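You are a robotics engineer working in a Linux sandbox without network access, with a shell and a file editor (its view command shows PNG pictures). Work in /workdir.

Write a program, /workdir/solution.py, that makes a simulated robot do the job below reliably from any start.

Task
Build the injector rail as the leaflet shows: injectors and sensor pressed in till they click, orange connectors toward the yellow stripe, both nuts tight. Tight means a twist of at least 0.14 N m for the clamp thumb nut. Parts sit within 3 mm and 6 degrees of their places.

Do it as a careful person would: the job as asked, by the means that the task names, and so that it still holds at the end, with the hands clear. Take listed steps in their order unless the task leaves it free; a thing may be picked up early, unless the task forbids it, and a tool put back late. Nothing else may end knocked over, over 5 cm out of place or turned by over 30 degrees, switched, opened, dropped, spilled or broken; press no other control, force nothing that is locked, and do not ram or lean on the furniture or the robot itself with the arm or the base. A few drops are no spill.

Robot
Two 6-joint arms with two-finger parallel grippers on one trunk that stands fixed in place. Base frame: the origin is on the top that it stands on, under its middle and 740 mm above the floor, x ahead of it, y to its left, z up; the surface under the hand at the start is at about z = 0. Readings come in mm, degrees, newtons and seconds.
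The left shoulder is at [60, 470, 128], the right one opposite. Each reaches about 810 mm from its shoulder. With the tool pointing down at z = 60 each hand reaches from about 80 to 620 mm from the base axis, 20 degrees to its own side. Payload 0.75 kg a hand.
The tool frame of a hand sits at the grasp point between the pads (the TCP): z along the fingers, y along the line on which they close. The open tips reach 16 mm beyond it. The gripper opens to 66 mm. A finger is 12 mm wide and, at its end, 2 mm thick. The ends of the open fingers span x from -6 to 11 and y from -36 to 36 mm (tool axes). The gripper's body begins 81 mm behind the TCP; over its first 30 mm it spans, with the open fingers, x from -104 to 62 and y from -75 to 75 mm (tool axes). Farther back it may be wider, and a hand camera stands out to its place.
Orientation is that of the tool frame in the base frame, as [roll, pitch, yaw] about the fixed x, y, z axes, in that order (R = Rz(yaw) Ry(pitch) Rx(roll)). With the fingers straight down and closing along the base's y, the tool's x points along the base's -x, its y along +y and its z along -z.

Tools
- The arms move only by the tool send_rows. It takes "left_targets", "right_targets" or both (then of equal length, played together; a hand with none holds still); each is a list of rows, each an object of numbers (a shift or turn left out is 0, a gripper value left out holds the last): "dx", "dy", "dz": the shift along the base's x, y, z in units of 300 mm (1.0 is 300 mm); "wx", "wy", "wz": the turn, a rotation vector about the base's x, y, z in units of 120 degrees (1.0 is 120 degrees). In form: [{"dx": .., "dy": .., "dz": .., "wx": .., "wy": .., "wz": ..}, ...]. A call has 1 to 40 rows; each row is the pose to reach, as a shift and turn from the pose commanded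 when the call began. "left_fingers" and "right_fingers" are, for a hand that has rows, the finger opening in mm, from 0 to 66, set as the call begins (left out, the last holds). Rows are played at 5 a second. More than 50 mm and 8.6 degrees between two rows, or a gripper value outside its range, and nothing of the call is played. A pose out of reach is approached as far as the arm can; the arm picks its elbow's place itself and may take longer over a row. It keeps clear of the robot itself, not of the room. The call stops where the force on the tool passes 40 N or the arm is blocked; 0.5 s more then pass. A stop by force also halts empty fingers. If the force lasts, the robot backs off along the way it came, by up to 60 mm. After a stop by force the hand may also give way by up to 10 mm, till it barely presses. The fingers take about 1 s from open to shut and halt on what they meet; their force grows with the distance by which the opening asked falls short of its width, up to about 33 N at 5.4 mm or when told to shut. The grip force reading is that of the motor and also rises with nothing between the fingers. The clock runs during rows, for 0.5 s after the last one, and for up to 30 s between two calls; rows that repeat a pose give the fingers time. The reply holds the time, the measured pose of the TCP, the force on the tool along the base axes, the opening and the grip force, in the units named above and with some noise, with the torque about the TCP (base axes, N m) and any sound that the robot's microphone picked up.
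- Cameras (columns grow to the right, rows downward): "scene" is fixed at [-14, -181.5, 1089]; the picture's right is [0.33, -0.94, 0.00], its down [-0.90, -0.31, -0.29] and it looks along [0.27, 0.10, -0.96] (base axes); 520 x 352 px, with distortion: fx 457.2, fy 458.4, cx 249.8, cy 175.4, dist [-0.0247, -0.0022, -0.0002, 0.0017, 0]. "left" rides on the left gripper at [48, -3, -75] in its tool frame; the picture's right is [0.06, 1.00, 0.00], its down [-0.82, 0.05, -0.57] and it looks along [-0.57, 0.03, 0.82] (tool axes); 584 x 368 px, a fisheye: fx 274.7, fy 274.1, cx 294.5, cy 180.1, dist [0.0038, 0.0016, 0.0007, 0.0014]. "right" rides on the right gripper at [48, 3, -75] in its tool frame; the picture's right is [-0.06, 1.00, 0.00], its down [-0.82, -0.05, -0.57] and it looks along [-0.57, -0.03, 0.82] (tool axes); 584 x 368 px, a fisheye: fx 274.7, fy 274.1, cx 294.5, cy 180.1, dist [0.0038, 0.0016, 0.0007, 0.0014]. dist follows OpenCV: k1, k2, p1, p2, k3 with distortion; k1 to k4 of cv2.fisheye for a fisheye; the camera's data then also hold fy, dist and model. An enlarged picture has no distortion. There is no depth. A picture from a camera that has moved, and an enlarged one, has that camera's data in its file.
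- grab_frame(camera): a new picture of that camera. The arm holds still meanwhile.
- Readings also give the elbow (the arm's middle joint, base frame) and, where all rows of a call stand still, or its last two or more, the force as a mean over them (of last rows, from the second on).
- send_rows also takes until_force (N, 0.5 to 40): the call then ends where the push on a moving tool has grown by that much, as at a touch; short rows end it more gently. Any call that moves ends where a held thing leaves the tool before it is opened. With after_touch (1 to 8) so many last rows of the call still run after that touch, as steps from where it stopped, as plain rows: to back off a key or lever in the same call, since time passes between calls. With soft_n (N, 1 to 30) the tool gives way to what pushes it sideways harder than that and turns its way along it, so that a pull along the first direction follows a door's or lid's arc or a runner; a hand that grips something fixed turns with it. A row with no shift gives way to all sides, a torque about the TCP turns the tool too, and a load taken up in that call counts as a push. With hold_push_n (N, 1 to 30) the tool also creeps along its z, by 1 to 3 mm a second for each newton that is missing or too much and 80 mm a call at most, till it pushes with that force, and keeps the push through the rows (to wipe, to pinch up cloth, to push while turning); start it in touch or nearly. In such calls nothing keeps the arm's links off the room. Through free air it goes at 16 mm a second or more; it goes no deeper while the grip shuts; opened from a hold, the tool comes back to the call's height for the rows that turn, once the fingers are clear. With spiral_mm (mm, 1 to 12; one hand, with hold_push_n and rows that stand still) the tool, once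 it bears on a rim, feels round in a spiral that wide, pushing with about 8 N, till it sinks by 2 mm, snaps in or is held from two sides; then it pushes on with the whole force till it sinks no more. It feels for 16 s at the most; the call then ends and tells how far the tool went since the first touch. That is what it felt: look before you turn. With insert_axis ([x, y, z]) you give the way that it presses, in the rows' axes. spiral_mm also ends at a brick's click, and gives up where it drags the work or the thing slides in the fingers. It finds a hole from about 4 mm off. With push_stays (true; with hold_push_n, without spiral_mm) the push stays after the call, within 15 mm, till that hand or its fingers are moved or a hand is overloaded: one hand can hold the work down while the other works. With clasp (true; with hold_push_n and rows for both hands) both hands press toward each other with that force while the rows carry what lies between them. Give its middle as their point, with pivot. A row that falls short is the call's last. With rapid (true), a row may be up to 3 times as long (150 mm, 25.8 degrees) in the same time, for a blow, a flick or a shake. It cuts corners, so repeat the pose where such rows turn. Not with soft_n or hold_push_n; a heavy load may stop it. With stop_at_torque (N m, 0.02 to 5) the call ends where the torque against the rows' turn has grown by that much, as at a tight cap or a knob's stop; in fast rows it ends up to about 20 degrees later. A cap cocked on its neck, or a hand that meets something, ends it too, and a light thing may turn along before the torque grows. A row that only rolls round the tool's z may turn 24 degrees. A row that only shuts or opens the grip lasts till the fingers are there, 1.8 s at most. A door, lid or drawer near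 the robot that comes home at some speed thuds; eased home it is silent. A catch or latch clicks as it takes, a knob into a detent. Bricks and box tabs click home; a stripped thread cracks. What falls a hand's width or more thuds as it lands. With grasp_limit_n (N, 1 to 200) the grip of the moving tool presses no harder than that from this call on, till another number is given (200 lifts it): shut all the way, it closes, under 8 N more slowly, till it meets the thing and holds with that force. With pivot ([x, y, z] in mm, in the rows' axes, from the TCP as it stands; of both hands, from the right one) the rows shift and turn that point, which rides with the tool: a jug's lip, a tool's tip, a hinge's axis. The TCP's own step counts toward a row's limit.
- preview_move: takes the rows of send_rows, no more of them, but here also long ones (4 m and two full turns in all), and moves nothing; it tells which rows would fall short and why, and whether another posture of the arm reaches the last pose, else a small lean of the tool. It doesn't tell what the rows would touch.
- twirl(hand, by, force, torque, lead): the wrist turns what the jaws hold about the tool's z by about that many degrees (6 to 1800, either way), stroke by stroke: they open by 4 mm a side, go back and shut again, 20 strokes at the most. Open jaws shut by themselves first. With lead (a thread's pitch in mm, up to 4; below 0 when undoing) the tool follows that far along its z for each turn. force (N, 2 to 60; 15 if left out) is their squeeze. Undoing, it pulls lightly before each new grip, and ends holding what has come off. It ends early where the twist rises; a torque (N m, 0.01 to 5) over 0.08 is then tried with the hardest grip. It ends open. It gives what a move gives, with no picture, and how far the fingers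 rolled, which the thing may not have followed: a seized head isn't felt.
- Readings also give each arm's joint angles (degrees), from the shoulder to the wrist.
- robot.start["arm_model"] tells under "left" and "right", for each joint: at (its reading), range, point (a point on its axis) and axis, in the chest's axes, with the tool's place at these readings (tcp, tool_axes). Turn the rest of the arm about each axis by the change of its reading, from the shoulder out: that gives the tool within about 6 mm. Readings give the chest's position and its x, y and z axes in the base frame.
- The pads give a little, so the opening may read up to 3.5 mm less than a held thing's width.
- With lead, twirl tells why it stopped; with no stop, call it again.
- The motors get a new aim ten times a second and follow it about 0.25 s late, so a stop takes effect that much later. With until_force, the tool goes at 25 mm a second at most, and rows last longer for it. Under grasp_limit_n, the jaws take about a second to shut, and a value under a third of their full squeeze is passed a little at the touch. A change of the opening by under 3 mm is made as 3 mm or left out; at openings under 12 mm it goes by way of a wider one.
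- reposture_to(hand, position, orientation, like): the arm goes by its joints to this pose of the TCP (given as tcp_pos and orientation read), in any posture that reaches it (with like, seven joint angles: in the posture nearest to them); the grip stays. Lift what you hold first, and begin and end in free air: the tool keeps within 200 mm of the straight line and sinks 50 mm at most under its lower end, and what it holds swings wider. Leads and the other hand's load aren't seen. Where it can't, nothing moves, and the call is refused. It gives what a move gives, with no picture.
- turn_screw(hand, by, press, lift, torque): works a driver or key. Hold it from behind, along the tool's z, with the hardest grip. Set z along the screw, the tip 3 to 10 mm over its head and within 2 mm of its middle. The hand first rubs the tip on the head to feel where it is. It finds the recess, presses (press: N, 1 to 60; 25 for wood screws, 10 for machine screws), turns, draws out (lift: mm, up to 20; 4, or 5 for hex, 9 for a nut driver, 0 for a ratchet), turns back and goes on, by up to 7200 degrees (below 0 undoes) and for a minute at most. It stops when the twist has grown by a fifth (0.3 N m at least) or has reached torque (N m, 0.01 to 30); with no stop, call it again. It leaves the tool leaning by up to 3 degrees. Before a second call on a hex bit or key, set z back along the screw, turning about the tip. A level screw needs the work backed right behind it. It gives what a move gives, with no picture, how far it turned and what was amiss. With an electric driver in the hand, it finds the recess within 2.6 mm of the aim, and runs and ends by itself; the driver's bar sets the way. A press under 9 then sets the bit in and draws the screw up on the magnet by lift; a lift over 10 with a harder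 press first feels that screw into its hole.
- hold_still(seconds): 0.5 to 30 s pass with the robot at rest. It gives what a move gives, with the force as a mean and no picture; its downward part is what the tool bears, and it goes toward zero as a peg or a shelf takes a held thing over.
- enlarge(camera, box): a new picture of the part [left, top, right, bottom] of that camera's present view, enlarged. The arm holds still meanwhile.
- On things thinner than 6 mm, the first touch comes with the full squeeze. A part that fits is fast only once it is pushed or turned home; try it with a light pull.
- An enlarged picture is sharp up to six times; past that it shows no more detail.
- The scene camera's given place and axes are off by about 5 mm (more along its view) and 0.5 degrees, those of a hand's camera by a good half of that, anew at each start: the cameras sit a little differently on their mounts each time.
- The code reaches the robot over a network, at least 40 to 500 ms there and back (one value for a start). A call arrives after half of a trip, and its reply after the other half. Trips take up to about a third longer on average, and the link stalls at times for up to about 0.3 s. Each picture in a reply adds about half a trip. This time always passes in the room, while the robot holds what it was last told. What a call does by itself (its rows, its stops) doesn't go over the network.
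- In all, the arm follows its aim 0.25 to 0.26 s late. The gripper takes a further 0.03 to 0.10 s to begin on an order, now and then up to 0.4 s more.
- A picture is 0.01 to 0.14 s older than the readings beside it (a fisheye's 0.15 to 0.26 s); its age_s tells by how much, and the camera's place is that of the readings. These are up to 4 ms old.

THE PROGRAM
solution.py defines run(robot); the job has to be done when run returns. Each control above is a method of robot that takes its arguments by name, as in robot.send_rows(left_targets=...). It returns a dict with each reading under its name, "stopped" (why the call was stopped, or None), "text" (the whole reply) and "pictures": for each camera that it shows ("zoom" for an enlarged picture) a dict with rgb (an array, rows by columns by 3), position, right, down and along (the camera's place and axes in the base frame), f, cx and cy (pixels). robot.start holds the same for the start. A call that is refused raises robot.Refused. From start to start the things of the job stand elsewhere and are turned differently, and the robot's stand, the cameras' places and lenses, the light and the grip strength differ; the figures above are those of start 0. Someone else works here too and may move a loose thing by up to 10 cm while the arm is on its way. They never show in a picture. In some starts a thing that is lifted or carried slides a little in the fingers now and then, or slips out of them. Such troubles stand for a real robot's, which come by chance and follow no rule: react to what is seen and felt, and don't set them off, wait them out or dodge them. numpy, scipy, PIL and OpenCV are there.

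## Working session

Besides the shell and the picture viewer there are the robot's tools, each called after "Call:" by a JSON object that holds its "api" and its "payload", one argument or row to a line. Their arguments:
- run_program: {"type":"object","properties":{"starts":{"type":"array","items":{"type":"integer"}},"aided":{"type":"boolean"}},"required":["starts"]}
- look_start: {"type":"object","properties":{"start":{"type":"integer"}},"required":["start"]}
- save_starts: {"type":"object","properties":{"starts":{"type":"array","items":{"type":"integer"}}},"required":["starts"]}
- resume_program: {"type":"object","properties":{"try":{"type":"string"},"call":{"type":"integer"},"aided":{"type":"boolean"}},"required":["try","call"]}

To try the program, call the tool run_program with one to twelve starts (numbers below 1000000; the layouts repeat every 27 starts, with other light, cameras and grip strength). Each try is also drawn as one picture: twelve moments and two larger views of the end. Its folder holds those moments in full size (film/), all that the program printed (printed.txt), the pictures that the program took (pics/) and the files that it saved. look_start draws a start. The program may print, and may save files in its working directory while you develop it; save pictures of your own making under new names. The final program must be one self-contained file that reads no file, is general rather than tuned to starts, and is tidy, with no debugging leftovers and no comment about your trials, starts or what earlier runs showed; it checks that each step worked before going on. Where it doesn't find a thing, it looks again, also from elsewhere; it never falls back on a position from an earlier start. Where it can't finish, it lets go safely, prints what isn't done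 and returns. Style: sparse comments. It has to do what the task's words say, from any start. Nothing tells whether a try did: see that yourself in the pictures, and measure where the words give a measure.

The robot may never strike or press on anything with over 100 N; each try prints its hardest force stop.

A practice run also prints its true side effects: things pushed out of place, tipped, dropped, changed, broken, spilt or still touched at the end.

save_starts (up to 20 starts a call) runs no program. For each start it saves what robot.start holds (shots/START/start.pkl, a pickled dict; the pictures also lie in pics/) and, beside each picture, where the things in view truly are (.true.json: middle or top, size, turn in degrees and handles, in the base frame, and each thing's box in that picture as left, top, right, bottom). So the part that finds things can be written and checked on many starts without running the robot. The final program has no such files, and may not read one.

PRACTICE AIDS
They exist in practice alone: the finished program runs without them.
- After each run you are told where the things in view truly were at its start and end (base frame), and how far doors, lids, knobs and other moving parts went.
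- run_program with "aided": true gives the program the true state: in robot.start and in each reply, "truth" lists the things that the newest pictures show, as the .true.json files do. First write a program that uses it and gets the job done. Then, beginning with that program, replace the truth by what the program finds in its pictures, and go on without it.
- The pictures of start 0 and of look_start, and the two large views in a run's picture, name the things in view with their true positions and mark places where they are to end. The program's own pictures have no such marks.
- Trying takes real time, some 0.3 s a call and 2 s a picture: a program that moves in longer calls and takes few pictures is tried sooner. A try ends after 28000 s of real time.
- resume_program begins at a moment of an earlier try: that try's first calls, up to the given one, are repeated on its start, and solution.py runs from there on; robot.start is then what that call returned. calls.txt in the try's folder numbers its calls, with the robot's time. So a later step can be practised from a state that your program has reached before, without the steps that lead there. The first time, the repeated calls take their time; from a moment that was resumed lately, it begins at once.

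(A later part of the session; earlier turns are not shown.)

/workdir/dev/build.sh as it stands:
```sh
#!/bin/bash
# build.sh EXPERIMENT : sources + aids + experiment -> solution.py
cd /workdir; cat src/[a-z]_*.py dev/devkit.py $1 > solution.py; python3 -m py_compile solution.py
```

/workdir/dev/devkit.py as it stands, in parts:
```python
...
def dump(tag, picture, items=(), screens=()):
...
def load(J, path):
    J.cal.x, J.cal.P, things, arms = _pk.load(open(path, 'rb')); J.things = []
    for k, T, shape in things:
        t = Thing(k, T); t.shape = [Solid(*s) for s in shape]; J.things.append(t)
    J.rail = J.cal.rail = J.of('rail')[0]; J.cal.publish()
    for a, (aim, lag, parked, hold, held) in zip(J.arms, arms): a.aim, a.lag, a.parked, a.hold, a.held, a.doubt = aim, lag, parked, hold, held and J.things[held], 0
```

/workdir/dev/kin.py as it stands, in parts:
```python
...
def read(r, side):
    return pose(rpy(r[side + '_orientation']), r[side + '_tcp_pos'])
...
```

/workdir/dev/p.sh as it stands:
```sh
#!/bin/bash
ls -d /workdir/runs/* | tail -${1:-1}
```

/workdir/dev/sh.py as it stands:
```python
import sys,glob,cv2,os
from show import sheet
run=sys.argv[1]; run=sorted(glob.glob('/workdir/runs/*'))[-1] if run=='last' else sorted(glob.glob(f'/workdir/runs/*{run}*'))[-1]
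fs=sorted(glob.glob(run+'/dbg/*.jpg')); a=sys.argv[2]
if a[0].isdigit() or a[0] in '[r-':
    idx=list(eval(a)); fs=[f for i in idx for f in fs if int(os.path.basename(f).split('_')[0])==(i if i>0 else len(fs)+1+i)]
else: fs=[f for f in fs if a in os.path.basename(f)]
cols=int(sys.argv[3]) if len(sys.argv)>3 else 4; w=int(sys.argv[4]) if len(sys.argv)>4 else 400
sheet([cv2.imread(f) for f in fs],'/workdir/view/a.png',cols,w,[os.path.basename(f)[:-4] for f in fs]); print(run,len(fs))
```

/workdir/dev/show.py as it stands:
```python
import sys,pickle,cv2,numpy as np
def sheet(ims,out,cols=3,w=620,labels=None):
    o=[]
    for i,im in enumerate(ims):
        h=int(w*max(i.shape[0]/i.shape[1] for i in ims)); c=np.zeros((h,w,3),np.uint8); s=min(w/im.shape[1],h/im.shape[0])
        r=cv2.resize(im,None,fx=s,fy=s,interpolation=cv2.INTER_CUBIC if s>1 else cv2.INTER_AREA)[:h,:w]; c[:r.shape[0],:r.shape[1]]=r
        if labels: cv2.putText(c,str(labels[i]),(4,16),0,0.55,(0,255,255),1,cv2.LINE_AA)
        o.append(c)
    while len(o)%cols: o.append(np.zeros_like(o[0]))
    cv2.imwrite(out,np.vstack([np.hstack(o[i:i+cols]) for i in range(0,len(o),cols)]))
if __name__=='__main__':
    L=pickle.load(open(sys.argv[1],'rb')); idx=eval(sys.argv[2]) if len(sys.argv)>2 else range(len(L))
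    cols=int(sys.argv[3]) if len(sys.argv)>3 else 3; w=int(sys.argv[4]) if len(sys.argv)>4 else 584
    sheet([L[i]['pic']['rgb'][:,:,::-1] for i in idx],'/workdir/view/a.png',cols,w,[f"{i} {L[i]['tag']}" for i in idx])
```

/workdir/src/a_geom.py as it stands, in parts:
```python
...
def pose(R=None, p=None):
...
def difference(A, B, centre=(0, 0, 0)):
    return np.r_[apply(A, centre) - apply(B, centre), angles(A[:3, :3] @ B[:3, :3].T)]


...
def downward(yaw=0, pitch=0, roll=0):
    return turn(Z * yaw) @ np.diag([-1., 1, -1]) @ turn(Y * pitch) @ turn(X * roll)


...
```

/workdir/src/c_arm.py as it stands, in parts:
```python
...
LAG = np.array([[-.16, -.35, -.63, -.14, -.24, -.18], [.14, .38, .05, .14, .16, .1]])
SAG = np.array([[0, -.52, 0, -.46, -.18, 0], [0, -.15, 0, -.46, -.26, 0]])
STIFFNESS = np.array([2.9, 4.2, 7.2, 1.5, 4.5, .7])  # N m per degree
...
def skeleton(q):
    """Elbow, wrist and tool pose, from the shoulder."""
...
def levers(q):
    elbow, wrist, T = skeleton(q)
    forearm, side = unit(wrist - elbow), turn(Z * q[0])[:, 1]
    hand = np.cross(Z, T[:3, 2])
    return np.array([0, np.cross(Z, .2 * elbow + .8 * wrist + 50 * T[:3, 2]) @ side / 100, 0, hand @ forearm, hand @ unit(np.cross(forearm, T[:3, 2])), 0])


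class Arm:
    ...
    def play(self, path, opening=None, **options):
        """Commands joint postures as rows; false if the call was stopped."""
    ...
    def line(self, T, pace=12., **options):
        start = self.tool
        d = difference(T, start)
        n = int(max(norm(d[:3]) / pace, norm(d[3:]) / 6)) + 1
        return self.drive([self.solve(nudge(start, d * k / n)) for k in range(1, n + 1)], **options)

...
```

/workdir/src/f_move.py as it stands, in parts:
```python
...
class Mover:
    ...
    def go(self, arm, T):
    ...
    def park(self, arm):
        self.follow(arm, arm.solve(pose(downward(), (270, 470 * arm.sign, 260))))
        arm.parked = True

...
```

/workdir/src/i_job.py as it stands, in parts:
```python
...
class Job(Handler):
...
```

```bash
cd /workdir; cat $(dev/p.sh)/out.txt | cut -c1-200 | head -150
```

```text
plan seal direct left 1.7 [194.   39.    5.5] [ -72.4    26.98   92.59    1.56   63.36 -130.19] [ 0.  0. -1.] -> [285.79  26.77  34.02] [-63.2   33.54  74.09   1.56  75.29  26.45] [ 0.  0. -1.]
  #1 seal 1.00 180 [ 5.73 -2.38  0.18 -0.12  0.01  0.  ] lit green 1.0 green 1.0
  t20 at [ 0.68 -0.54  0.1  -0.13  0.34 -0.42] F [-1.3  0.1 -1.4] open 28.9 0.1 
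  t22 gripped [ 0.99 -0.44  0.1  -0.13  0.35 -0.32] F [ 1.7 -4.   0.3] open 15.2 2.8 
  #2 seal 0.47 76 [-0.05 -0.01 -0.05  2.23 -1.51  0.  ] lit green 0.5 green 0.4
  #3 seal 0.48 77 [ 0.03 -1.27 -0.01  2.63 -0.01  0.02] lit green 0.4 green 0.5
  #4 rail 0.97 291 [-0.35  0.35  0.27  0.13  0.01 -0.01] lit 0.9 red 1.0 yellow 1.0
  t34 align [ 1.09  0.73 12.3   2.88  0.04  0.05] F [ 3.8 -5.4 -0.9] open 15.2 2.9 
  #5 seal 0.61 99 [-0.04 -1.06  0.12 -0.42  0.01 -0.  ] lit green 0.6 green 0.6
  #6 rail 0.99 337 [ 0.1  -0.16  0.13  0.09 -0.    0.03] lit 1.0 red 1.0 yellow 1.0
  t44 align [-0.08 -1.17  0.58 -0.39  0.41 -0.34] F [ 0.4 -2.1 -1.1] open 15.2 2.7 
  #7 seal 0.47 79 [-0.18 -0.84  0.14  0.08 -0.   -0.  ] lit green 0.3 green 0.6
  #8 rail 0.99 337 [-0.14 -0.07  0.32  0.09  0.03  0.02] lit 1.0 red 1.0 yellow 1.0
  t49 align [ 0.21 -0.88 -0.05 -0.14  0.45 -0.03] F [-1.3  3.9 -0.5] open 15.2 3.2 
  #9 seal 0.41 75 [-0.21 -0.57  0.14  1.58  0.07 -0.02] lit green 0.4 green 0.4
  #10 rail 0.99 340 [ 0.12  0.36 -0.03  0.18  0.06  0.22] lit 1.0 red 1.0 yellow 1.0
  t66 align [ 0.13 -1.09  1.14  1.34  1.18 -0.41] F [-1.7  3.4 -2.1] open 15.2 2.4 
  #11 seal 0.37 73 [-0.17 -0.82  0.15  1.03  0.05 -0.02] lit green 0.3 green 0.4
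  #12 rail 0.99 340 [-0.02 -0.17  0.32  0.13  0.02  0.01] lit 1.0 red 1.0 yellow 1.0
  t83 align [ 0.27 -0.82  1.05  0.42  1.54  0.25] F [-2.9  6.3 -2.6] open 15.2 3.1 
  #13 seal 0.33 63 [-0.02 -1.04  0.11 -0.19  0.01  0.  ] lit green 0.4 green 0.3
  #14 rail 1.00 351 [-0.03 -0.29  0.11  0.08  0.02  0.04] lit 1.0 red 1.0 yellow 1.0
  t99 align [ 0.34 -1.23  1.   -0.33  2.07 -0.22] F [-1.8  2.9 -1.1] open 15.2 2.8 
  t119 down [ 1.2   1.15 -0.89  0.98  0.97 -0.03] F [-2.1  3.4 -0.1] open 15.2 3.1 
  #15 rail 0.95 380 [ 0.26 -0.19  0.21  0.11 -0.01 -0.01] lit 0.8 red 1.0 yellow 1.0
  #16 seal 0.58 95 [ 0.75 -0.41 -1.18 -9.51 -2.63 -0.01] lit green 0.6 green 0.6
SEAL [ 0.95 -1.14 -1.41 -9.51 -2.63 -0.01] ([280.0, 30.0, 37.0], -84.0, 30)
plan seal direct left 1.7 [379.   84.    5.5] [-50.82  36.24  76.17   1.61  70.47  66.44] [ 0.  0. -1.] -> [285.09 -13.02  34.03] [-65.18  41.32  60.16   1.61  81.41  24.48] [ 0.  0. -1.]
  #17 seal 1.00 181 [ 5.96 -4.21  0.7   0.2  -0.02  0.  ] lit green 1.0 green 1.0
  t132 at [ 0.7  -0.41  0.3  -0.03 -0.24 -0.06] F [ 3.7 -4.2 -0.2] open 29.3 0.0 
  t134 gripped [ 0.65  1.4   0.36  0.07  0.14 -0.25] F [-1.7  0.7 -0.7] open 15.6 3.1 
  #18 seal 0.38 63 [-0.11 -0.18  0.01 -0.55  0.3   0.  ] lit green 0.3 green 0.5
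  #19 seal 0.53 87 [ 0.01 -1.28  0.03  0.86 -0.   -0.  ] lit green 0.5 green 0.6
  #20 rail 0.88 260 [ 0.04 -0.04  0.56  0.08 -0.04 -0.01] green 0.5 lit green 0.2 red 1.0 lit 0.9 yellow 0.9
  t140 align [ 0.34 -0.13 12.76  1.3   0.16 -0.36] F [-3.5  6.9 -3.2] open 15.6 3.0 
  #21 seal 0.58 95 [-0.01 -0.69  0.12 -0.38  0.01  0.  ] lit green 0.6 green 0.6
  #22 rail 0.88 277 [ 0.11  0.69  0.38  0.16 -0.1  -0.  ] green 0.4 lit green 0.1 red 1.0 lit 0.9 yellow 1.0
  t145 align [ 0.08 -1.22 -0.9  -0.5   0.27 -0.41] F [-0.2  1.4 -1.4] open 15.6 2.9 
  #23 seal 0.47 81 [-0.15 -0.6   0.16  0.25 -0.01 -0.  ] lit green 0.3 green 0.6
  #24 rail 0.88 272 [-0.14  0.5   0.32  0.11 -0.09  0.01] green 0.4 lit green 0.2 red 1.0 lit 0.9 yellow 1.0
  t152 align [ 0.17 -0.81  0.84  0.16  0.52 -0.04] F [-0.2  2.2 -1.8] open 15.6 2.9 
  #25 seal 0.42 77 [-0.19 -0.91  0.21  0.98 -0.03 -0.01] lit green 0.3 green 0.5
  #26 rail 0.89 277 [ 0.13  0.44  0.18  0.15 -0.05  0.01] green 0.5 lit green 0.2 red 1.0 lit 0.9 yellow 1.0
  t161 align [-0.59 -0.78  1.04  0.94  0.77 -0.18] F [-1.6  1.6 -0.7] open 15.6 3.0 
  #27 seal 0.37 73 [-0.1  -0.6   0.08  0.33  0.   -0.  ] lit green 0.3 green 0.4
  #28 rail 0.88 278 [-0.13  0.4   0.34  0.09 -0.08  0.01] green 0.4 lit green 0.2 red 1.0 lit 0.9 yellow 1.0
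  t174 align [ 0.31 -0.31 -0.63 -0.17  0.52  0.04] F [ 1.5 -2.  -1.8] open 15.6 3.1 
  #29 seal 0.30 59 [-0.03 -1.1   0.09 -0.18  0.01  0.  ] lit green 0.3 green 0.3
  #30 rail 0.87 279 [ 0.22  0.35  0.54  0.13 -0.05  0.  ] green 0.4 lit green 0.1 red 1.0 lit 0.9 yellow 1.0
  t190 align [-0.64 -0.99  1.01 -0.67  1.56 -0.42] F [-3.8  7.  -2.7] open 15.6 2.6 
  t210 down [ 1.87  0.61 -3.71  0.29  1.91 -0.13] F [-3.4  8.2 -1.9] open 15.6 2.6 
  #31 rail 0.88 310 [-0.02  0.19  0.24  0.1   0.    0.  ] green 0.4 lit green 0.2 red 1.0 lit 0.8 yellow 1.0
  #32 seal 0.82 145 [ 0.1   0.14  0.75  1.04  3.17 -0.01] lit green 0.6 green 1.0
SEAL [-0.14  0.21  0.79  1.04  3.17 -0.01] ([280.0, -10.0, 37.0], -91.0, 25)
plan seal direct left 2.3 [ 89.  207.    5.5] [-84.29  -2.08 136.32   1.61  48.64 116.97] [ 0.  0. -1.] -> [284.88 -53.13  34.03] [-66.87  49.98  44.     1.61  88.9  157.79] [ 0.  0. -1.]
  #33 seal 1.00 184 [ 7.03 -1.7  -0.08 -0.01 -0.23 -0.  ] lit green 1.0 green 1.0
  t226 at [ 0.17 -0.95  0.77 -0.22 -0.06 -0.35] F [ 0.2  0.4 -0.3] open 29.3 0.1 
  t228 gripped [ 0.17 -0.55  1.05 -0.09 -0.01 -0.36] F [-0.6  1.9 -0.3] open 15.6 2.4 
  #34 seal 0.46 78 [-0.18 -0.05  0.16 -0.18 -0.43 -0.  ] lit green 0.3 green 0.6
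  #35 seal 0.36 70 [ 0.04 -0.38  0.21 -1.74 -1.53  0.02] lit green 0.1 green 0.5
  #36 rail 0.98 133 [ 0.17 -0.07  0.12  0.01 -0.11  0.01] lit 0.9 red 1.0 yellow 1.0
  t235 align [ 0.55 -1.2  18.33 -2.03 -1.55  0.02] F [ 0.9 -2.4  1.1] open 15.6 3.2 
  #37 seal 0.20 39 [-0.57  0.63  0.07  0.07  0.08 -0.  ] lit green 0.2 green 0.2
  #38 rail 0.96 140 [ 0.21  0.15  0.27  0.01 -0.08 -0.01] lit 0.9 red 1.0 yellow 1.0
  t254 align [-0.84  0.1   0.89  0.06  0.68 -0.06] F [-4.9 11.1 -2.3] open 15.6 2.9 
  #39 seal 0.28 51 [ 0.08 -0.1  -0.01 -0.24 -0.19  0.01] lit green 0.2 green 0.3
  #40 rail 0.96 128 [-0.02  0.18  0.11  0.   -0.11 -0.01] lit 0.9 red 1.0 yellow 1.0
  t271 align [ 0.83 -0.34 -0.22 -0.66  0.82 -0.27] F [-1.3  1.8 -1.2] open 15.6 2.8 
  #41 seal 0.22 39 [ 0.14 -0.11 -0.02 -0.27 -0.26 -0.  ] lit green 0.3 green 0.2
  #42 rail 0.94 134 [ 0.01  0.06  0.17 -0.01 -0.1  -0.01] lit 0.8 red 1.0 yellow 1.0
  t286 align [ 0.33  0.08 -0.04 -0.09 -0.33  0.09] F [ 3.5 -7.4  1.6] open 15.6 3.2 
  t289 down [ 0.98  0.32 -1.16 -0.2  -0.29  0.04] F [-4.6  9.1 -1.4] open 15.6 2.4 
  #43 rail 0.88 153 [ 0.   -0.12  0.33 -0.01 -0.14 -0.04] lit 0.6 red 1.0 yellow 1.0
  #44 seal 1.00 222 [  1.02   0.68   1.8  -21.48  20.26  -0.01] lit green 1.0 green 1.0
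SEAL [ -0.4   -0.82   2.46 -21.48  20.26  -0.01] ([280.0, -50.0, 37.0], 136.0, 29)
plan seal direct left 3.3 [400.  319.    5.5] [ -17.83   11.14  119.29  -13.04   47.   -112.54] [ 0.05 -0.2  -0.98] -> [284.73 -93.18  34.03] [ -66.42   48.81   47.04   -3.44   76.1  -155.79] [-0.   -
  #45 seal 1.00 184 [ 7.62 -4.63  1.06 -0.04 -0.04  0.  ] lit green 1.0 green 1.0
  t314 at [-0.37  0.2  -0.26 -0.43 -0.02 -0.11] F [-2.3  0.9 -1.2] open 29.6 0.0 
  t317 gripped [ 0.33  0.01  0.65 -0.53 -0.05 -0.12] F [-2.5  0.9 -0.5] open 15.2 2.0 
  #46 seal 0.43 72 [-0.09  0.02  0.09 -1.22 -0.29 -0.  ] lit green 0.2 green 0.6
  #47 seal 0.33 61 [-0.24 -0.66  0.32 -2.51  0.08  0.01] lit green 0.2 green 0.4
  #48 rail 0.82 242 [-0.45  0.22 -0.23 -0.09 -0.12 -0.02] green 0.6 lit green 0.3 red 1.0 lit 0.7 yellow 1.0
  t326 align [-1.1   0.    7.89 -1.79  0.64  0.13] F [  6.5 -14.    1.4] open 15.2 1.8 
  #49 seal 0.25 47 [-0.   -0.22  0.09 -1.38 -0.    0.01] lit green 0.2 green 0.3
  #50 rail 0.81 236 [ 0.04  0.09  0.12 -0.12 -0.12  0.03] lit green 0.4 green 0.5 red 1.0 yellow 1.0
  t345 align [-0.75 -1.01 -0.67 -2.31  0.78 -0.1 ] F [  4.9 -13.4   1.1] open 14.8 2.0 
  #51 seal 0.19 35 [-0.02 -0.37  0.05 -0.21  0.01  0.  ] lit green 0.3 green 0.1
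  #52 rail 0.81 243 [ 0.19 -0.11 -0.47 -0.04 -0.16  0.07] green 0.4 lit green 0.4 red 1.0 lit 0.7 yellow 1.0
  t362 align [-0.25  0.95 -0.56 -1.34  1.74 -0.48] F [ 1.8 -7.5  1.3] open 14.8 1.7 
  #53 seal 0.28 49 [-0.01 -0.32  0.02 -0.04  0.01 -0.  ] lit green 0.3 green 0.2
  #54 rail 0.82 240 [ 0.3   0.03  0.14 -0.07 -0.16  0.01] lit green 0.4 green 0.5 red 1.0 yellow 1.0
  t366 align [ 0.16 -0.37 -0.14 -0.87 -0.02  0.03] F [-0.2  0.2 -0.9] open 14.8 2.1 
  t369 down [ 0.49  0.11 -1.24 -0.78  0.12  0.05] F [ 2.2 -2.9  0.5] open 15.2 2.8 
  #55 rail 0.82 331 [ 0.26 -0.86  2.02 -0.18 -0.15 -0.02] green 0.6 lit green 0.3 red 1.0 lit 0.3 yellow 1.0
  #56 seal 0.98 230 [ 0.86  0.44  0.53 -8.18 22.95 -0.02] lit green 1.0 green 1.0
SEAL [-0.62 -0.09  1.09 -8.18 22.95 -0.02] ([279.0, -90.0, 37.0], 21.0, 24)
SAVED seals 372.6 7.6
plan injector direct right 2.1 [177.02 -76.01  11.  ] [  90.12    7.63  142.09 -108.37   28.53  118.38] [ 0.45  0.57 -0.68] -> [285.22  26.97  40.53] [ 81.95  46.69  49.5  -43.82  94.1  -77.12] [ 0.66
  #57 injector 0.89 192 [ 0.14  0.24 -0.2  -0.17 -0.15 -0.08] black 0.8 brass 0.9 orange 1.0
  replan [ 5.05 -2.48 -3.22 -0.8  -0.91  0.1 ]
plan injector direct right 2.3 [182.07 -78.49   7.78] [ 76.64   7.45 126.72  -7.38  26.88  16.29] [ 0.14  0.31 -0.94] -> [285.22  26.97  40.53] [ 86.56  55.47  47.81 -65.94 101.62 -71.08] [ 0.87 -0.35
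moved
  #58 injector 0.70 19 [ 0.17  0.11 -0.06  0.08  0.14  1.72] orange 0.7
  replan [ -25.16   54.75    1.42 -159.78   75.76   28.94]
plan injector direct left 0.8 [156.91 -23.74   9.2 ] [-67.72  21.96 107.14 -37.32  39.65  77.05] [-0.23 -0.45 -0.87] -> [285.22  26.97  40.53] [-41.92  37.43  75.23 -55.84  92.25 -64.81] [-0.71 -0.49 
  #59 injector 0.64 87 [-0.09 -0.12 -0.44 -0.12 -0.36 -0.1 ] black 0.9 brass 0.5 orange 0.1
  replan [  6.6   15.03   6.23 145.51 -82.06  62.79]
plan injector direct left 1.2 [163.51  -8.71  15.43] [ -85.37   51.57   49.79   13.6    97.93 -144.8 ] [ 0.18  0.29 -0.94] -> [285.22  26.97  40.53] [-39.94  38.7   79.99 -65.44  92.75 -60.18] [-0.73 
  #60 injector 0.81 167 [ 0.18  0.24 -0.34  0.12  0.19 -0.04] black 0.9 brass 0.9 orange 0.0
  replan [ -3.69   6.83 -12.88  85.46 136.35   0.57]
plan injector direct left 1.2 [159.82  -1.88   2.56] [ -85.14   50.53   51.89   13.63   96.67 -144.55] [ 0.18  0.29 -0.94] -> [285.22  26.97  40.53] [-85.82  41.33  75.01  66.93  96.84  59.45] [ 0.89 
  #61 injector 0.80 163 [ 0.22  0.4  -0.45  0.   -0.05 -0.01] black 0.9 brass 0.9 orange 0.0
  t428 at [ 0.16  0.17  0.53 -0.26 -0.09 -0.14] F [-0.2  9.2 -2.8] open 26.2 0.0 
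  t430 gripped [ 0.39 -0.23  2.33 -0.22 -0.02 -0.22] F [ 0.1  9.7 -0.3] open 7.6 20.1 
  #62 injector 0.82 49 [ 0.38  0.83  1.24  1.15 -0.64 -0.01] black 1.0 brass 0.5
  #63 injector 0.76 47 [-0.09 -0.39 -0.07 -0.28  0.07 -0.11] black 1.0 brass 0.4
  #64 rail 0.57 59 [0.59 0.19 0.18 0.   0.01 0.04] lit green 0.2 green 0.8 red 0.6 yellow 0.5
  t443 align [-0.57  0.06 10.29  0.35  0.2  -0.5 ] F [ 0.   6.4 -1.8] open 7.6 19.7 
  #65 injector 0.65 48 [ 0.19 -0.28  0.19 -0.86 -0.4   0.13] black 1.0 brass 0.3
  #66 rail 0.53 53 [ 0.59  0.3  -0.06 -0.02  0.    0.09] lit green 0.2 green 0.8 red 0.5 yellow 0.5
  t449 align [ 0.75 -1.    0.33 -0.83  0.03  0.09] F [-0.6  5.8 -2.2] open 7.6 19.9 
  #67 injector 0.60 51 [ 0.08 -0.49  0.3  -0.67 -0.24  0.03] black 0.9 brass 0.4 orange 0.0
  #68 rail 0.53 52 [ 0.68  0.23  0.04 -0.01 -0.    0.03] lit green 0.1 green 1.0 red 0.5 yellow 0.5
  t451 align [ 0.08 -1.1   1.15 -0.98  0.24  0.12] F [-0.6  3.3 -1.7] open 7.6 19.9 
  #69 injector 0.56 48 [ 0.06 -0.48  0.06 -0.19 -0.41 -0.1 ] black 0.9 brass 0.3 orange 0.0
  #70 rail 0.53 51 [ 0.59  0.45  0.01 -0.01 -0.    0.04] lit green 0.1 green 1.0 red 0.5 yellow 0.5
  t454 align [ 0.41 -0.84 -0.41 -0.6  -0.04 -0.2 ] F [ 0.3 -0.9 -0.3] open 7.6 20.4 
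  #71 injector 0.59 50 [ 0.07 -0.62  0.19  0.04 -0.07 -0.24] black 0.8 brass 0.4 orange 0.0
  #72 rail 0.52 52 [ 0.44  0.44 -0.   -0.01 -0.    0.06] lit green 0.1 green 0.9 red 0.5 yellow 0.5
  t457 align [ 0.43 -0.31 -0.25 -0.24  0.03 -0.53] F [ 1.1 -4.1 -1.5] open 7.6 19.8 
  #73 injector 0.40 34 [ 0.05 -0.35  0.12 -0.98 -0.3   0.17] black 0.7 brass 0.1 orange 0.0
  #74 rail 0.54 53 [ 0.57  0.42 -0.02 -0.01  0.    0.03] lit green 0.4 green 1.0 red 0.5 yellow 0.5
  t460 align [ 0.46 -1.3   0.08 -1.77 -0.4   0.09] F [ 0.3 -1.9 -1.2] open 7.6 19.7 
  t472 dipped [ 0.96  0.61 -4.14  0.21  0.23 -0.71] F [-0.4  0.8 -1.5] open 8.0 19.9 
  t475 down [ 4.68 -1.62 -6.21 -0.37 -1.4  -0.21] F [0.4 8.  8.4] open 8.0 20.8 
STOOD ([281.0, 37.0, 55.0], 176.0, 0)
  #75 rail 0.82 360 [-0.15  0.07  0.87  0.   -0.11  0.05] lit green 0.3 green 0.6 red 1.0 yellow 1.0
  #76 injector 0.53 114 [ 0.3  -0.25 -2.15 -0.05 -0.23  3.15] black 0.5 brass 1.0 orange 0.1
   stands [-59.53   0.77  13.83] [-0. -0.  1.] 3.1135192860647307
  t492 gripped [ 0.56  0.14 -0.01  0.04  0.13  0.09] F [-0.4  2.1  0. ] open 7.6 33.3 
  t498 turned -177 [  1.07   0.54   0.37  -0.15  -0.18 176.79] F [ 1.3 -4.3  0. ] open 7.6 32.9 
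  #77 injector 0.28 38 [ 0.24 -0.1  -0.14  0.07  0.27 -0.28] black 0.3 brass 0.5 orange 0.1
   truth ([279.0, 23.0, 55.0], -8.0, 0)
  t500 push 6 [0.22 0.4  0.2  0.09 0.03 0.02] F [ 0.3 -1.9  2.7] open 7.6 33.2 
  t501 push 12 [ 0.33  0.4   0.02 -0.01  0.02 -0.08] F [-0.4  0.5  8.1] open 7.6 33.1 
  t502 push 18 [ 0.44  0.6   0.02 -0.01  0.12 -0.07] F [-0.1  0.4 13.3] open 7.6 33.2 
  t504 push 24 [ 0.44  0.6   0.02 -0.01  0.12 -0.07] F [ 1.4 -1.1 19. ] open 7.6 33.4 
  t505 push 30 [ 0.44  0.7  -0.08 -0.01  0.12 -0.07] F [-1.1  2.3 22.5] open 7.6 32.4 
  t507 push 34 [ 0.56  1.2  -1.6   0.09  0.21 -0.06] F [ 2.5 -6.9 29.4] open 7.6 33.4 heard: snap
  t510 eased [ 0.25  0.89 -2.02  0.19  0.31 -0.06] F [-0.8  1.2 -0.1] open 7.6 32.7 
```

```bash
cd /workdir; grep -n "STOOD\|PRESSED\|heard\|dipped\| down \|plan" $(dev/p.sh)/out.txt | cut -c1-170 | tail -32; cd dev; python3 sh.py last "1,2,5,13,16,18,21,29,32,34,41,44,46,53,56,58" 4 380
```

```text
108:plan injector direct left 1.2 [163.51  -8.71  15.43] [ -85.37   51.57   49.79   13.6    97.93 -144.8 ] [ 0.18  0.29 -0.94] -> [285.22  26.97  40.53] [-39.94  38.7   7
110:  replan [ -3.69   6.83 -12.88  85.46 136.35   0.57]
111:plan injector direct left 1.2 [159.82  -1.88   2.56] [ -85.14   50.53   51.89   13.63   96.67 -144.55] [ 0.18  0.29 -0.94] -> [285.22  26.97  40.53] [-85.82  41.33  7
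134:  t472 dipped [ 0.96  0.61 -4.14  0.21  0.23 -0.71] F [-0.4  0.8 -1.5] open 8.0 19.9 
135:  t475 down [ 4.68 -1.62 -6.21 -0.37 -1.4  -0.21] F [0.4 8.  8.4] open 8.0 20.8 
136:STOOD ([281.0, 37.0, 55.0], 176.0, 0)
149:  t507 push 34 [ 0.56  1.2  -1.6   0.09  0.21 -0.06] F [ 2.5 -6.9 29.4] open 7.6 33.4 heard: snap
153:PRESSED  snap [-60.44  -0.86  12.65] [0.   0.01 1.  ] -179.50645443804052 ([279.0, 23.0, 53.0], -9.0, 0) ([280.0, -42.0, 45.0], -90.0, 0)
154:plan injector direct left 2.9 [374.98 -25.01  11.  ] [-45.76  32.83  92.39 -50.47  39.37  60.37] [-0.03 -0.65 -0.76] -> [284.82 -13.04  40.53] [-77.22  16.41 105.75  
156:  replan [ 5.86 -6.54 -1.57 -0.38  0.88 -0.03]
157:plan injector direct right 2.6 [380.83 -31.55   9.43] [ 56.82  52.93  44.87  -0.    82.51 -49.5 ] [ 0. -0. -1.] -> [284.82 -13.04  40.53] [ 87.52  52.7   66.89 -80.62
180:  t663 dipped [ 0.01 -1.42 -1.41 -0.28  0.6  -1.04] F [-0.4  0.4 -0.8] open 7.6 23.8 
181:  t666 down [  1.29  -0.23 -12.88   0.03  -0.71  -0.33] F [0.4 0.2 3.9] open 8.0 24.1 
182:STOOD ([283.0, -5.0, 66.0], 147.0, 2)
194:  t699 push 30 [ -1.35  -2.29 -14.    -1.24   0.28   0.21] F [ 3.1  9.4 25.5] open 7.6 33.3 heard: snap
198:PRESSED  snap [-21.13  -0.36  13.47] [0.01 0.   1.  ] -177.1246591051719 ([273.0, -11.0, 53.0], -80.0, 0) ([280.0, -42.0, 45.0], -90.0, 0)
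199:plan injector direct left 0.8 [220.98 241.    11.  ] [-27.1   -5.81 147.58 -46.9   42.35 110.75] [-0.09 -0.49 -0.87] -> [285.   -52.85  40.53] [-79.83  23.21 100.3   
222:  t837 dipped [ 0.15  0.25 -6.25  0.41  1.62 -0.63] F [-0.3 -0.3 -2.6] open 7.6 24.1 
223:  t839 down [ 2.96 -4.34 -7.26 -1.18 -1.21 -0.21] F [-2.2  2.5  5.7] open 7.6 23.7 
224:STOOD ([273.0, -11.0, 53.0], -80.0, 0)
241:PRESSED  [19.09  1.81 15.71] [0. 0. 1.] -178.2710494349281 ([273.0, -11.0, 53.0], -80.0, 0) ([280.0, -43.0, 45.0], -90.0, 0)
242:plan injector direct left 0.0 [475.98 248.99  11.  ] [ -7.41  22.18 114.83 -65.65  47.01 116.17] [ 0.21 -0.68 -0.71] -> [284.44 -93.25  40.52] [-78.01  30.41  78.61  
265:  t963 dipped [ 0.13 -0.12 -1.17 -0.25 -0.23 -1.2 ] F [-0.6  3.  -2.4] open 7.2 27.4 
266:  t966 down [ 1.29 -5.09 -5.01 -1.49 -1.07 -0.8 ] F [-1.2  1.4  7.7] open 7.6 27.5 
267:STOOD ([244.0, -46.0, 21.0], -2.0, 90)
284:PRESSED  [58.7   3.79 15.05] [ 0.01 -0.02  1.  ] 179.71694482620487 ([244.0, -46.0, 21.0], -2.0, 90) ([280.0, -43.0, 45.0], -90.0, 0)
285:plan sensor direct right 0.3 [  87.  -228.    10.4] [ 94.43  20.9  114.34 -11.09  81.73 -12.64] [ 0.23 -0.57 -0.79] -> [ 284.19 -161.15   34.02] [  33.61    2.57  137
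308:  t1086 dipped [-0.66 -1.12 -4.71 -0.32  1.21  0.08] F [-0.8  0.2 -3.3] open 19.8 19.3 
309:  t1088 down [  0.12  -0.41 -10.29  -0.15   0.11  -0.05] F [-0.7  0.9 -1.6] open 19.8 18.5 
310:STOOD ([280.0, -158.0, 44.0], -89.0, 0)
317:  t1109 push 18 [-0.4   0.11 -1.5   0.1  -0.   -0.1 ] F [-2.1 -0.8  8.4] open 10.3 33.0 heard: snap
321:PRESSED  snap [128.37  -0.11  21.78] [ 0.01 -0.    1.  ] -179.9992296045368 ([280.0, -158.0, 43.0], -89.0, 0) ([280.0, -43.0, 45.0], -90.0, 0)
/workdir/runs/027_start15 16
```

View /workdir/view/a.png

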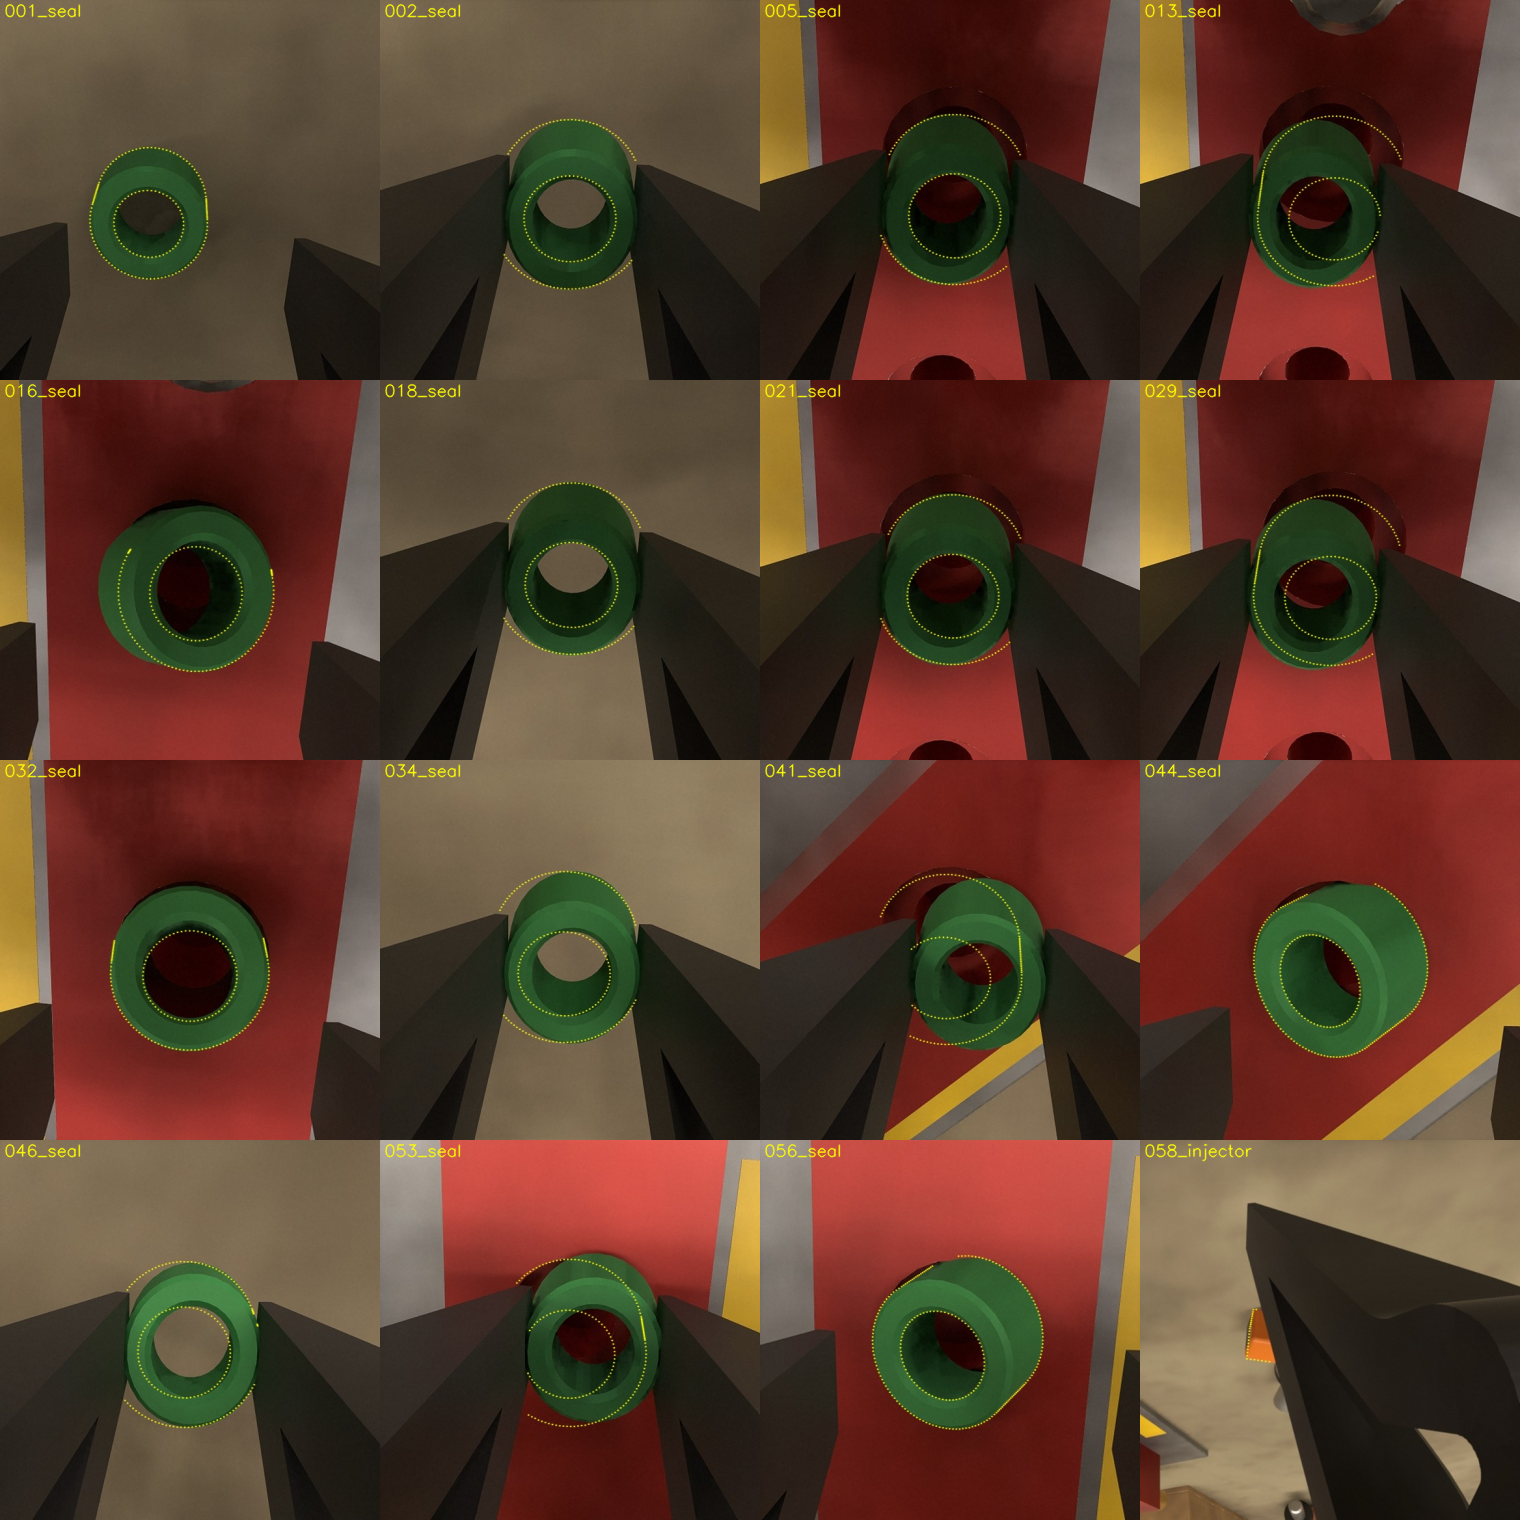

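```bash
cd /workdir; cat > dev/x3.py <<'E'
def run(robot):
    J = Job(robot); rec = []; rng = np.random.default_rng(1)
    for a in J.arms: J.park(a)
    a = J.arms[0]
    def note(tag): rec.append((tag, a.side, a.aim.copy(), a.q.copy(), a.force.copy(), np.array(a.reply[a.side + '_ft_torque']), a.reply.get(a.side + '_mean force'), a.reply['stopped']))
    J.go(a, pose(downward(-60), (330, 130, 90))); note('go')
    for k in range(25): a.play([a.aim] * 2); note('still')
    for j in (0, 1, 2, 4):
        for s in [1] * 10 + [-1] * 20 + [1] * 10:
            a.play([a.aim + np.eye(6)[j] * s * (.05, .1, .1, .1, .08)[j]] * 2); note(f'j{j}')
    for k in range(25): a.play([a.aim] * 2); note('still')
    _pk.dump(rec, open('rec.pkl', 'wb'))
E
dev/build.sh dev/x3.py
cat > dev/t13.py <<'E'
import pickle,sys,numpy as np,cv2
exec(open('/workdir/src/a_geom.py').read()+open('/workdir/src/b_vision.py').read()+open('/workdir/src/c_arm.py').read())
rec=pickle.load(open(f'/workdir/runs/{sys.argv[1]}/rec.pkl','rb'))
A=[];Q=[];E=[]
for tag,s,aim,q,F,M,mF,st in rec:
    T=skeleton(q)[2]; J=np.array([difference(skeleton(q+.01*e)[2],T)*100 for e in np.eye(6)]); J[:,:3]*=57.3/1000
    l0=(LAG+SAG*levers(q)).mean(0); A.append(aim-l0);Q.append(q);E.append(q-J@np.r_[F,M]/STIFFNESS)
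A,Q,E=map(np.array,(A,Q,E)); n=len(A); im=np.full((6*200,1400,3),255,'u1')
for j in range(6):
    for y in (-1,-.5,0,.5,1): cv2.line(im,(0,int(j*200+100-y*90)),(1400,int(j*200+100-y*90)),(220,220,220) if abs(y)<1 else (0,0,0))
    for D,c in ((A,(255,0,0)),(E,(0,160,0)),(Q,(0,0,255))):
        cv2.polylines(im,[np.c_[np.arange(n)*1400/n,j*200+100-(D[:,j]-Q[0,j])*90].astype('i4')],False,c,1,cv2.LINE_AA)
cv2.imwrite('/workdir/view/a.png',im)
E
```

```text
(no output)
```

Call:
{"api": "run_program", "payload": {
  "starts": [15],
  "aided": true
}}

```text
start 15: the program ran to its end; ended at 213 s after 213 calls; force stops 0; side effects: none; picture: runs/028_start15/film.png
truly, at the start (base frame, mm): injector rail body middle [280.0, -42.0, 45.0], turned -90.0 degrees; injector seal middle [89.0, 207.0, 6.0], turned 158.0 degrees; injector seal middle [400.0, 319.0, 6.0], turned 29.0 degrees; injector seal middle [194.0, 39.0, 6.0], turned 57.0 degrees; injector seal middle [379.0, 84.0, 6.0], turned -118.0 degrees; clamp bar middle [236.0, -240.0, 4.0], turned -5.0 degrees; gas injector middle [221.0, 241.0, 10.0], turned 170.0 degrees; gas injector middle [375.0, -25.0, 10.0], turned -164.0 degrees; gas injector middle [476.0, 249.0, 10.0], turned -163.0 degrees; gas injector middle [177.0, -76.0, 10.0], turned -24.0 degrees; clamp thumb nut middle [466.0, -371.0, 8.0], turned 101.0 degrees; clamp thumb nut middle [174.0, -148.0, 8.0], turned -41.0 degrees; pressure sensor middle [87.0, -228.0, 11.0], turned 112.0 degrees; injector block middle [315.0, 250.0, 16.0], turned -90.0 degrees; leaflet middle [529.0, -125.0, 133.0], turned -88.0 degrees; sensor block middle [360.0, -360.0, 10.0], turned -90.0 degrees
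truly, at the end (base frame, mm): injector rail body middle [280.0, -42.0, 45.0], turned -90.0 degrees; injector seal middle [89.0, 207.0, 6.0], turned 158.0 degrees; injector seal middle [400.0, 319.0, 6.0], turned 29.0 degrees; injector seal middle [194.0, 39.0, 6.0], turned 57.0 degrees; injector seal middle [379.0, 84.0, 6.0], turned -118.0 degrees; clamp bar middle [236.0, -240.0, 4.0], turned -5.0 degrees; gas injector middle [221.0, 241.0, 10.0], turned 170.0 degrees; gas injector middle [375.0, -25.0, 10.0], turned -164.0 degrees; gas injector middle [476.0, 249.0, 10.0], turned -163.0 degrees; gas injector middle [177.0, -76.0, 10.0], turned -24.0 degrees; clamp thumb nut middle [466.0, -371.0, 8.0], turned 101.0 degrees; clamp thumb nut middle [174.0, -148.0, 8.0], turned -41.0 degrees; pressure sensor middle [87.0, -228.0, 11.0], turned 112.0 degrees; injector block middle [315.0, 250.0, 16.0], turned -90.0 degrees; sensor block middle [360.0, -360.0, 10.0], turned -90.0 degrees; leaflet middle [529.0, -125.0, 133.0], turned -88.0 degrees
```

```bash
cd /workdir; python3 dev/t13.py $(basename $(dev/p.sh))
```

```text
(no output)
```

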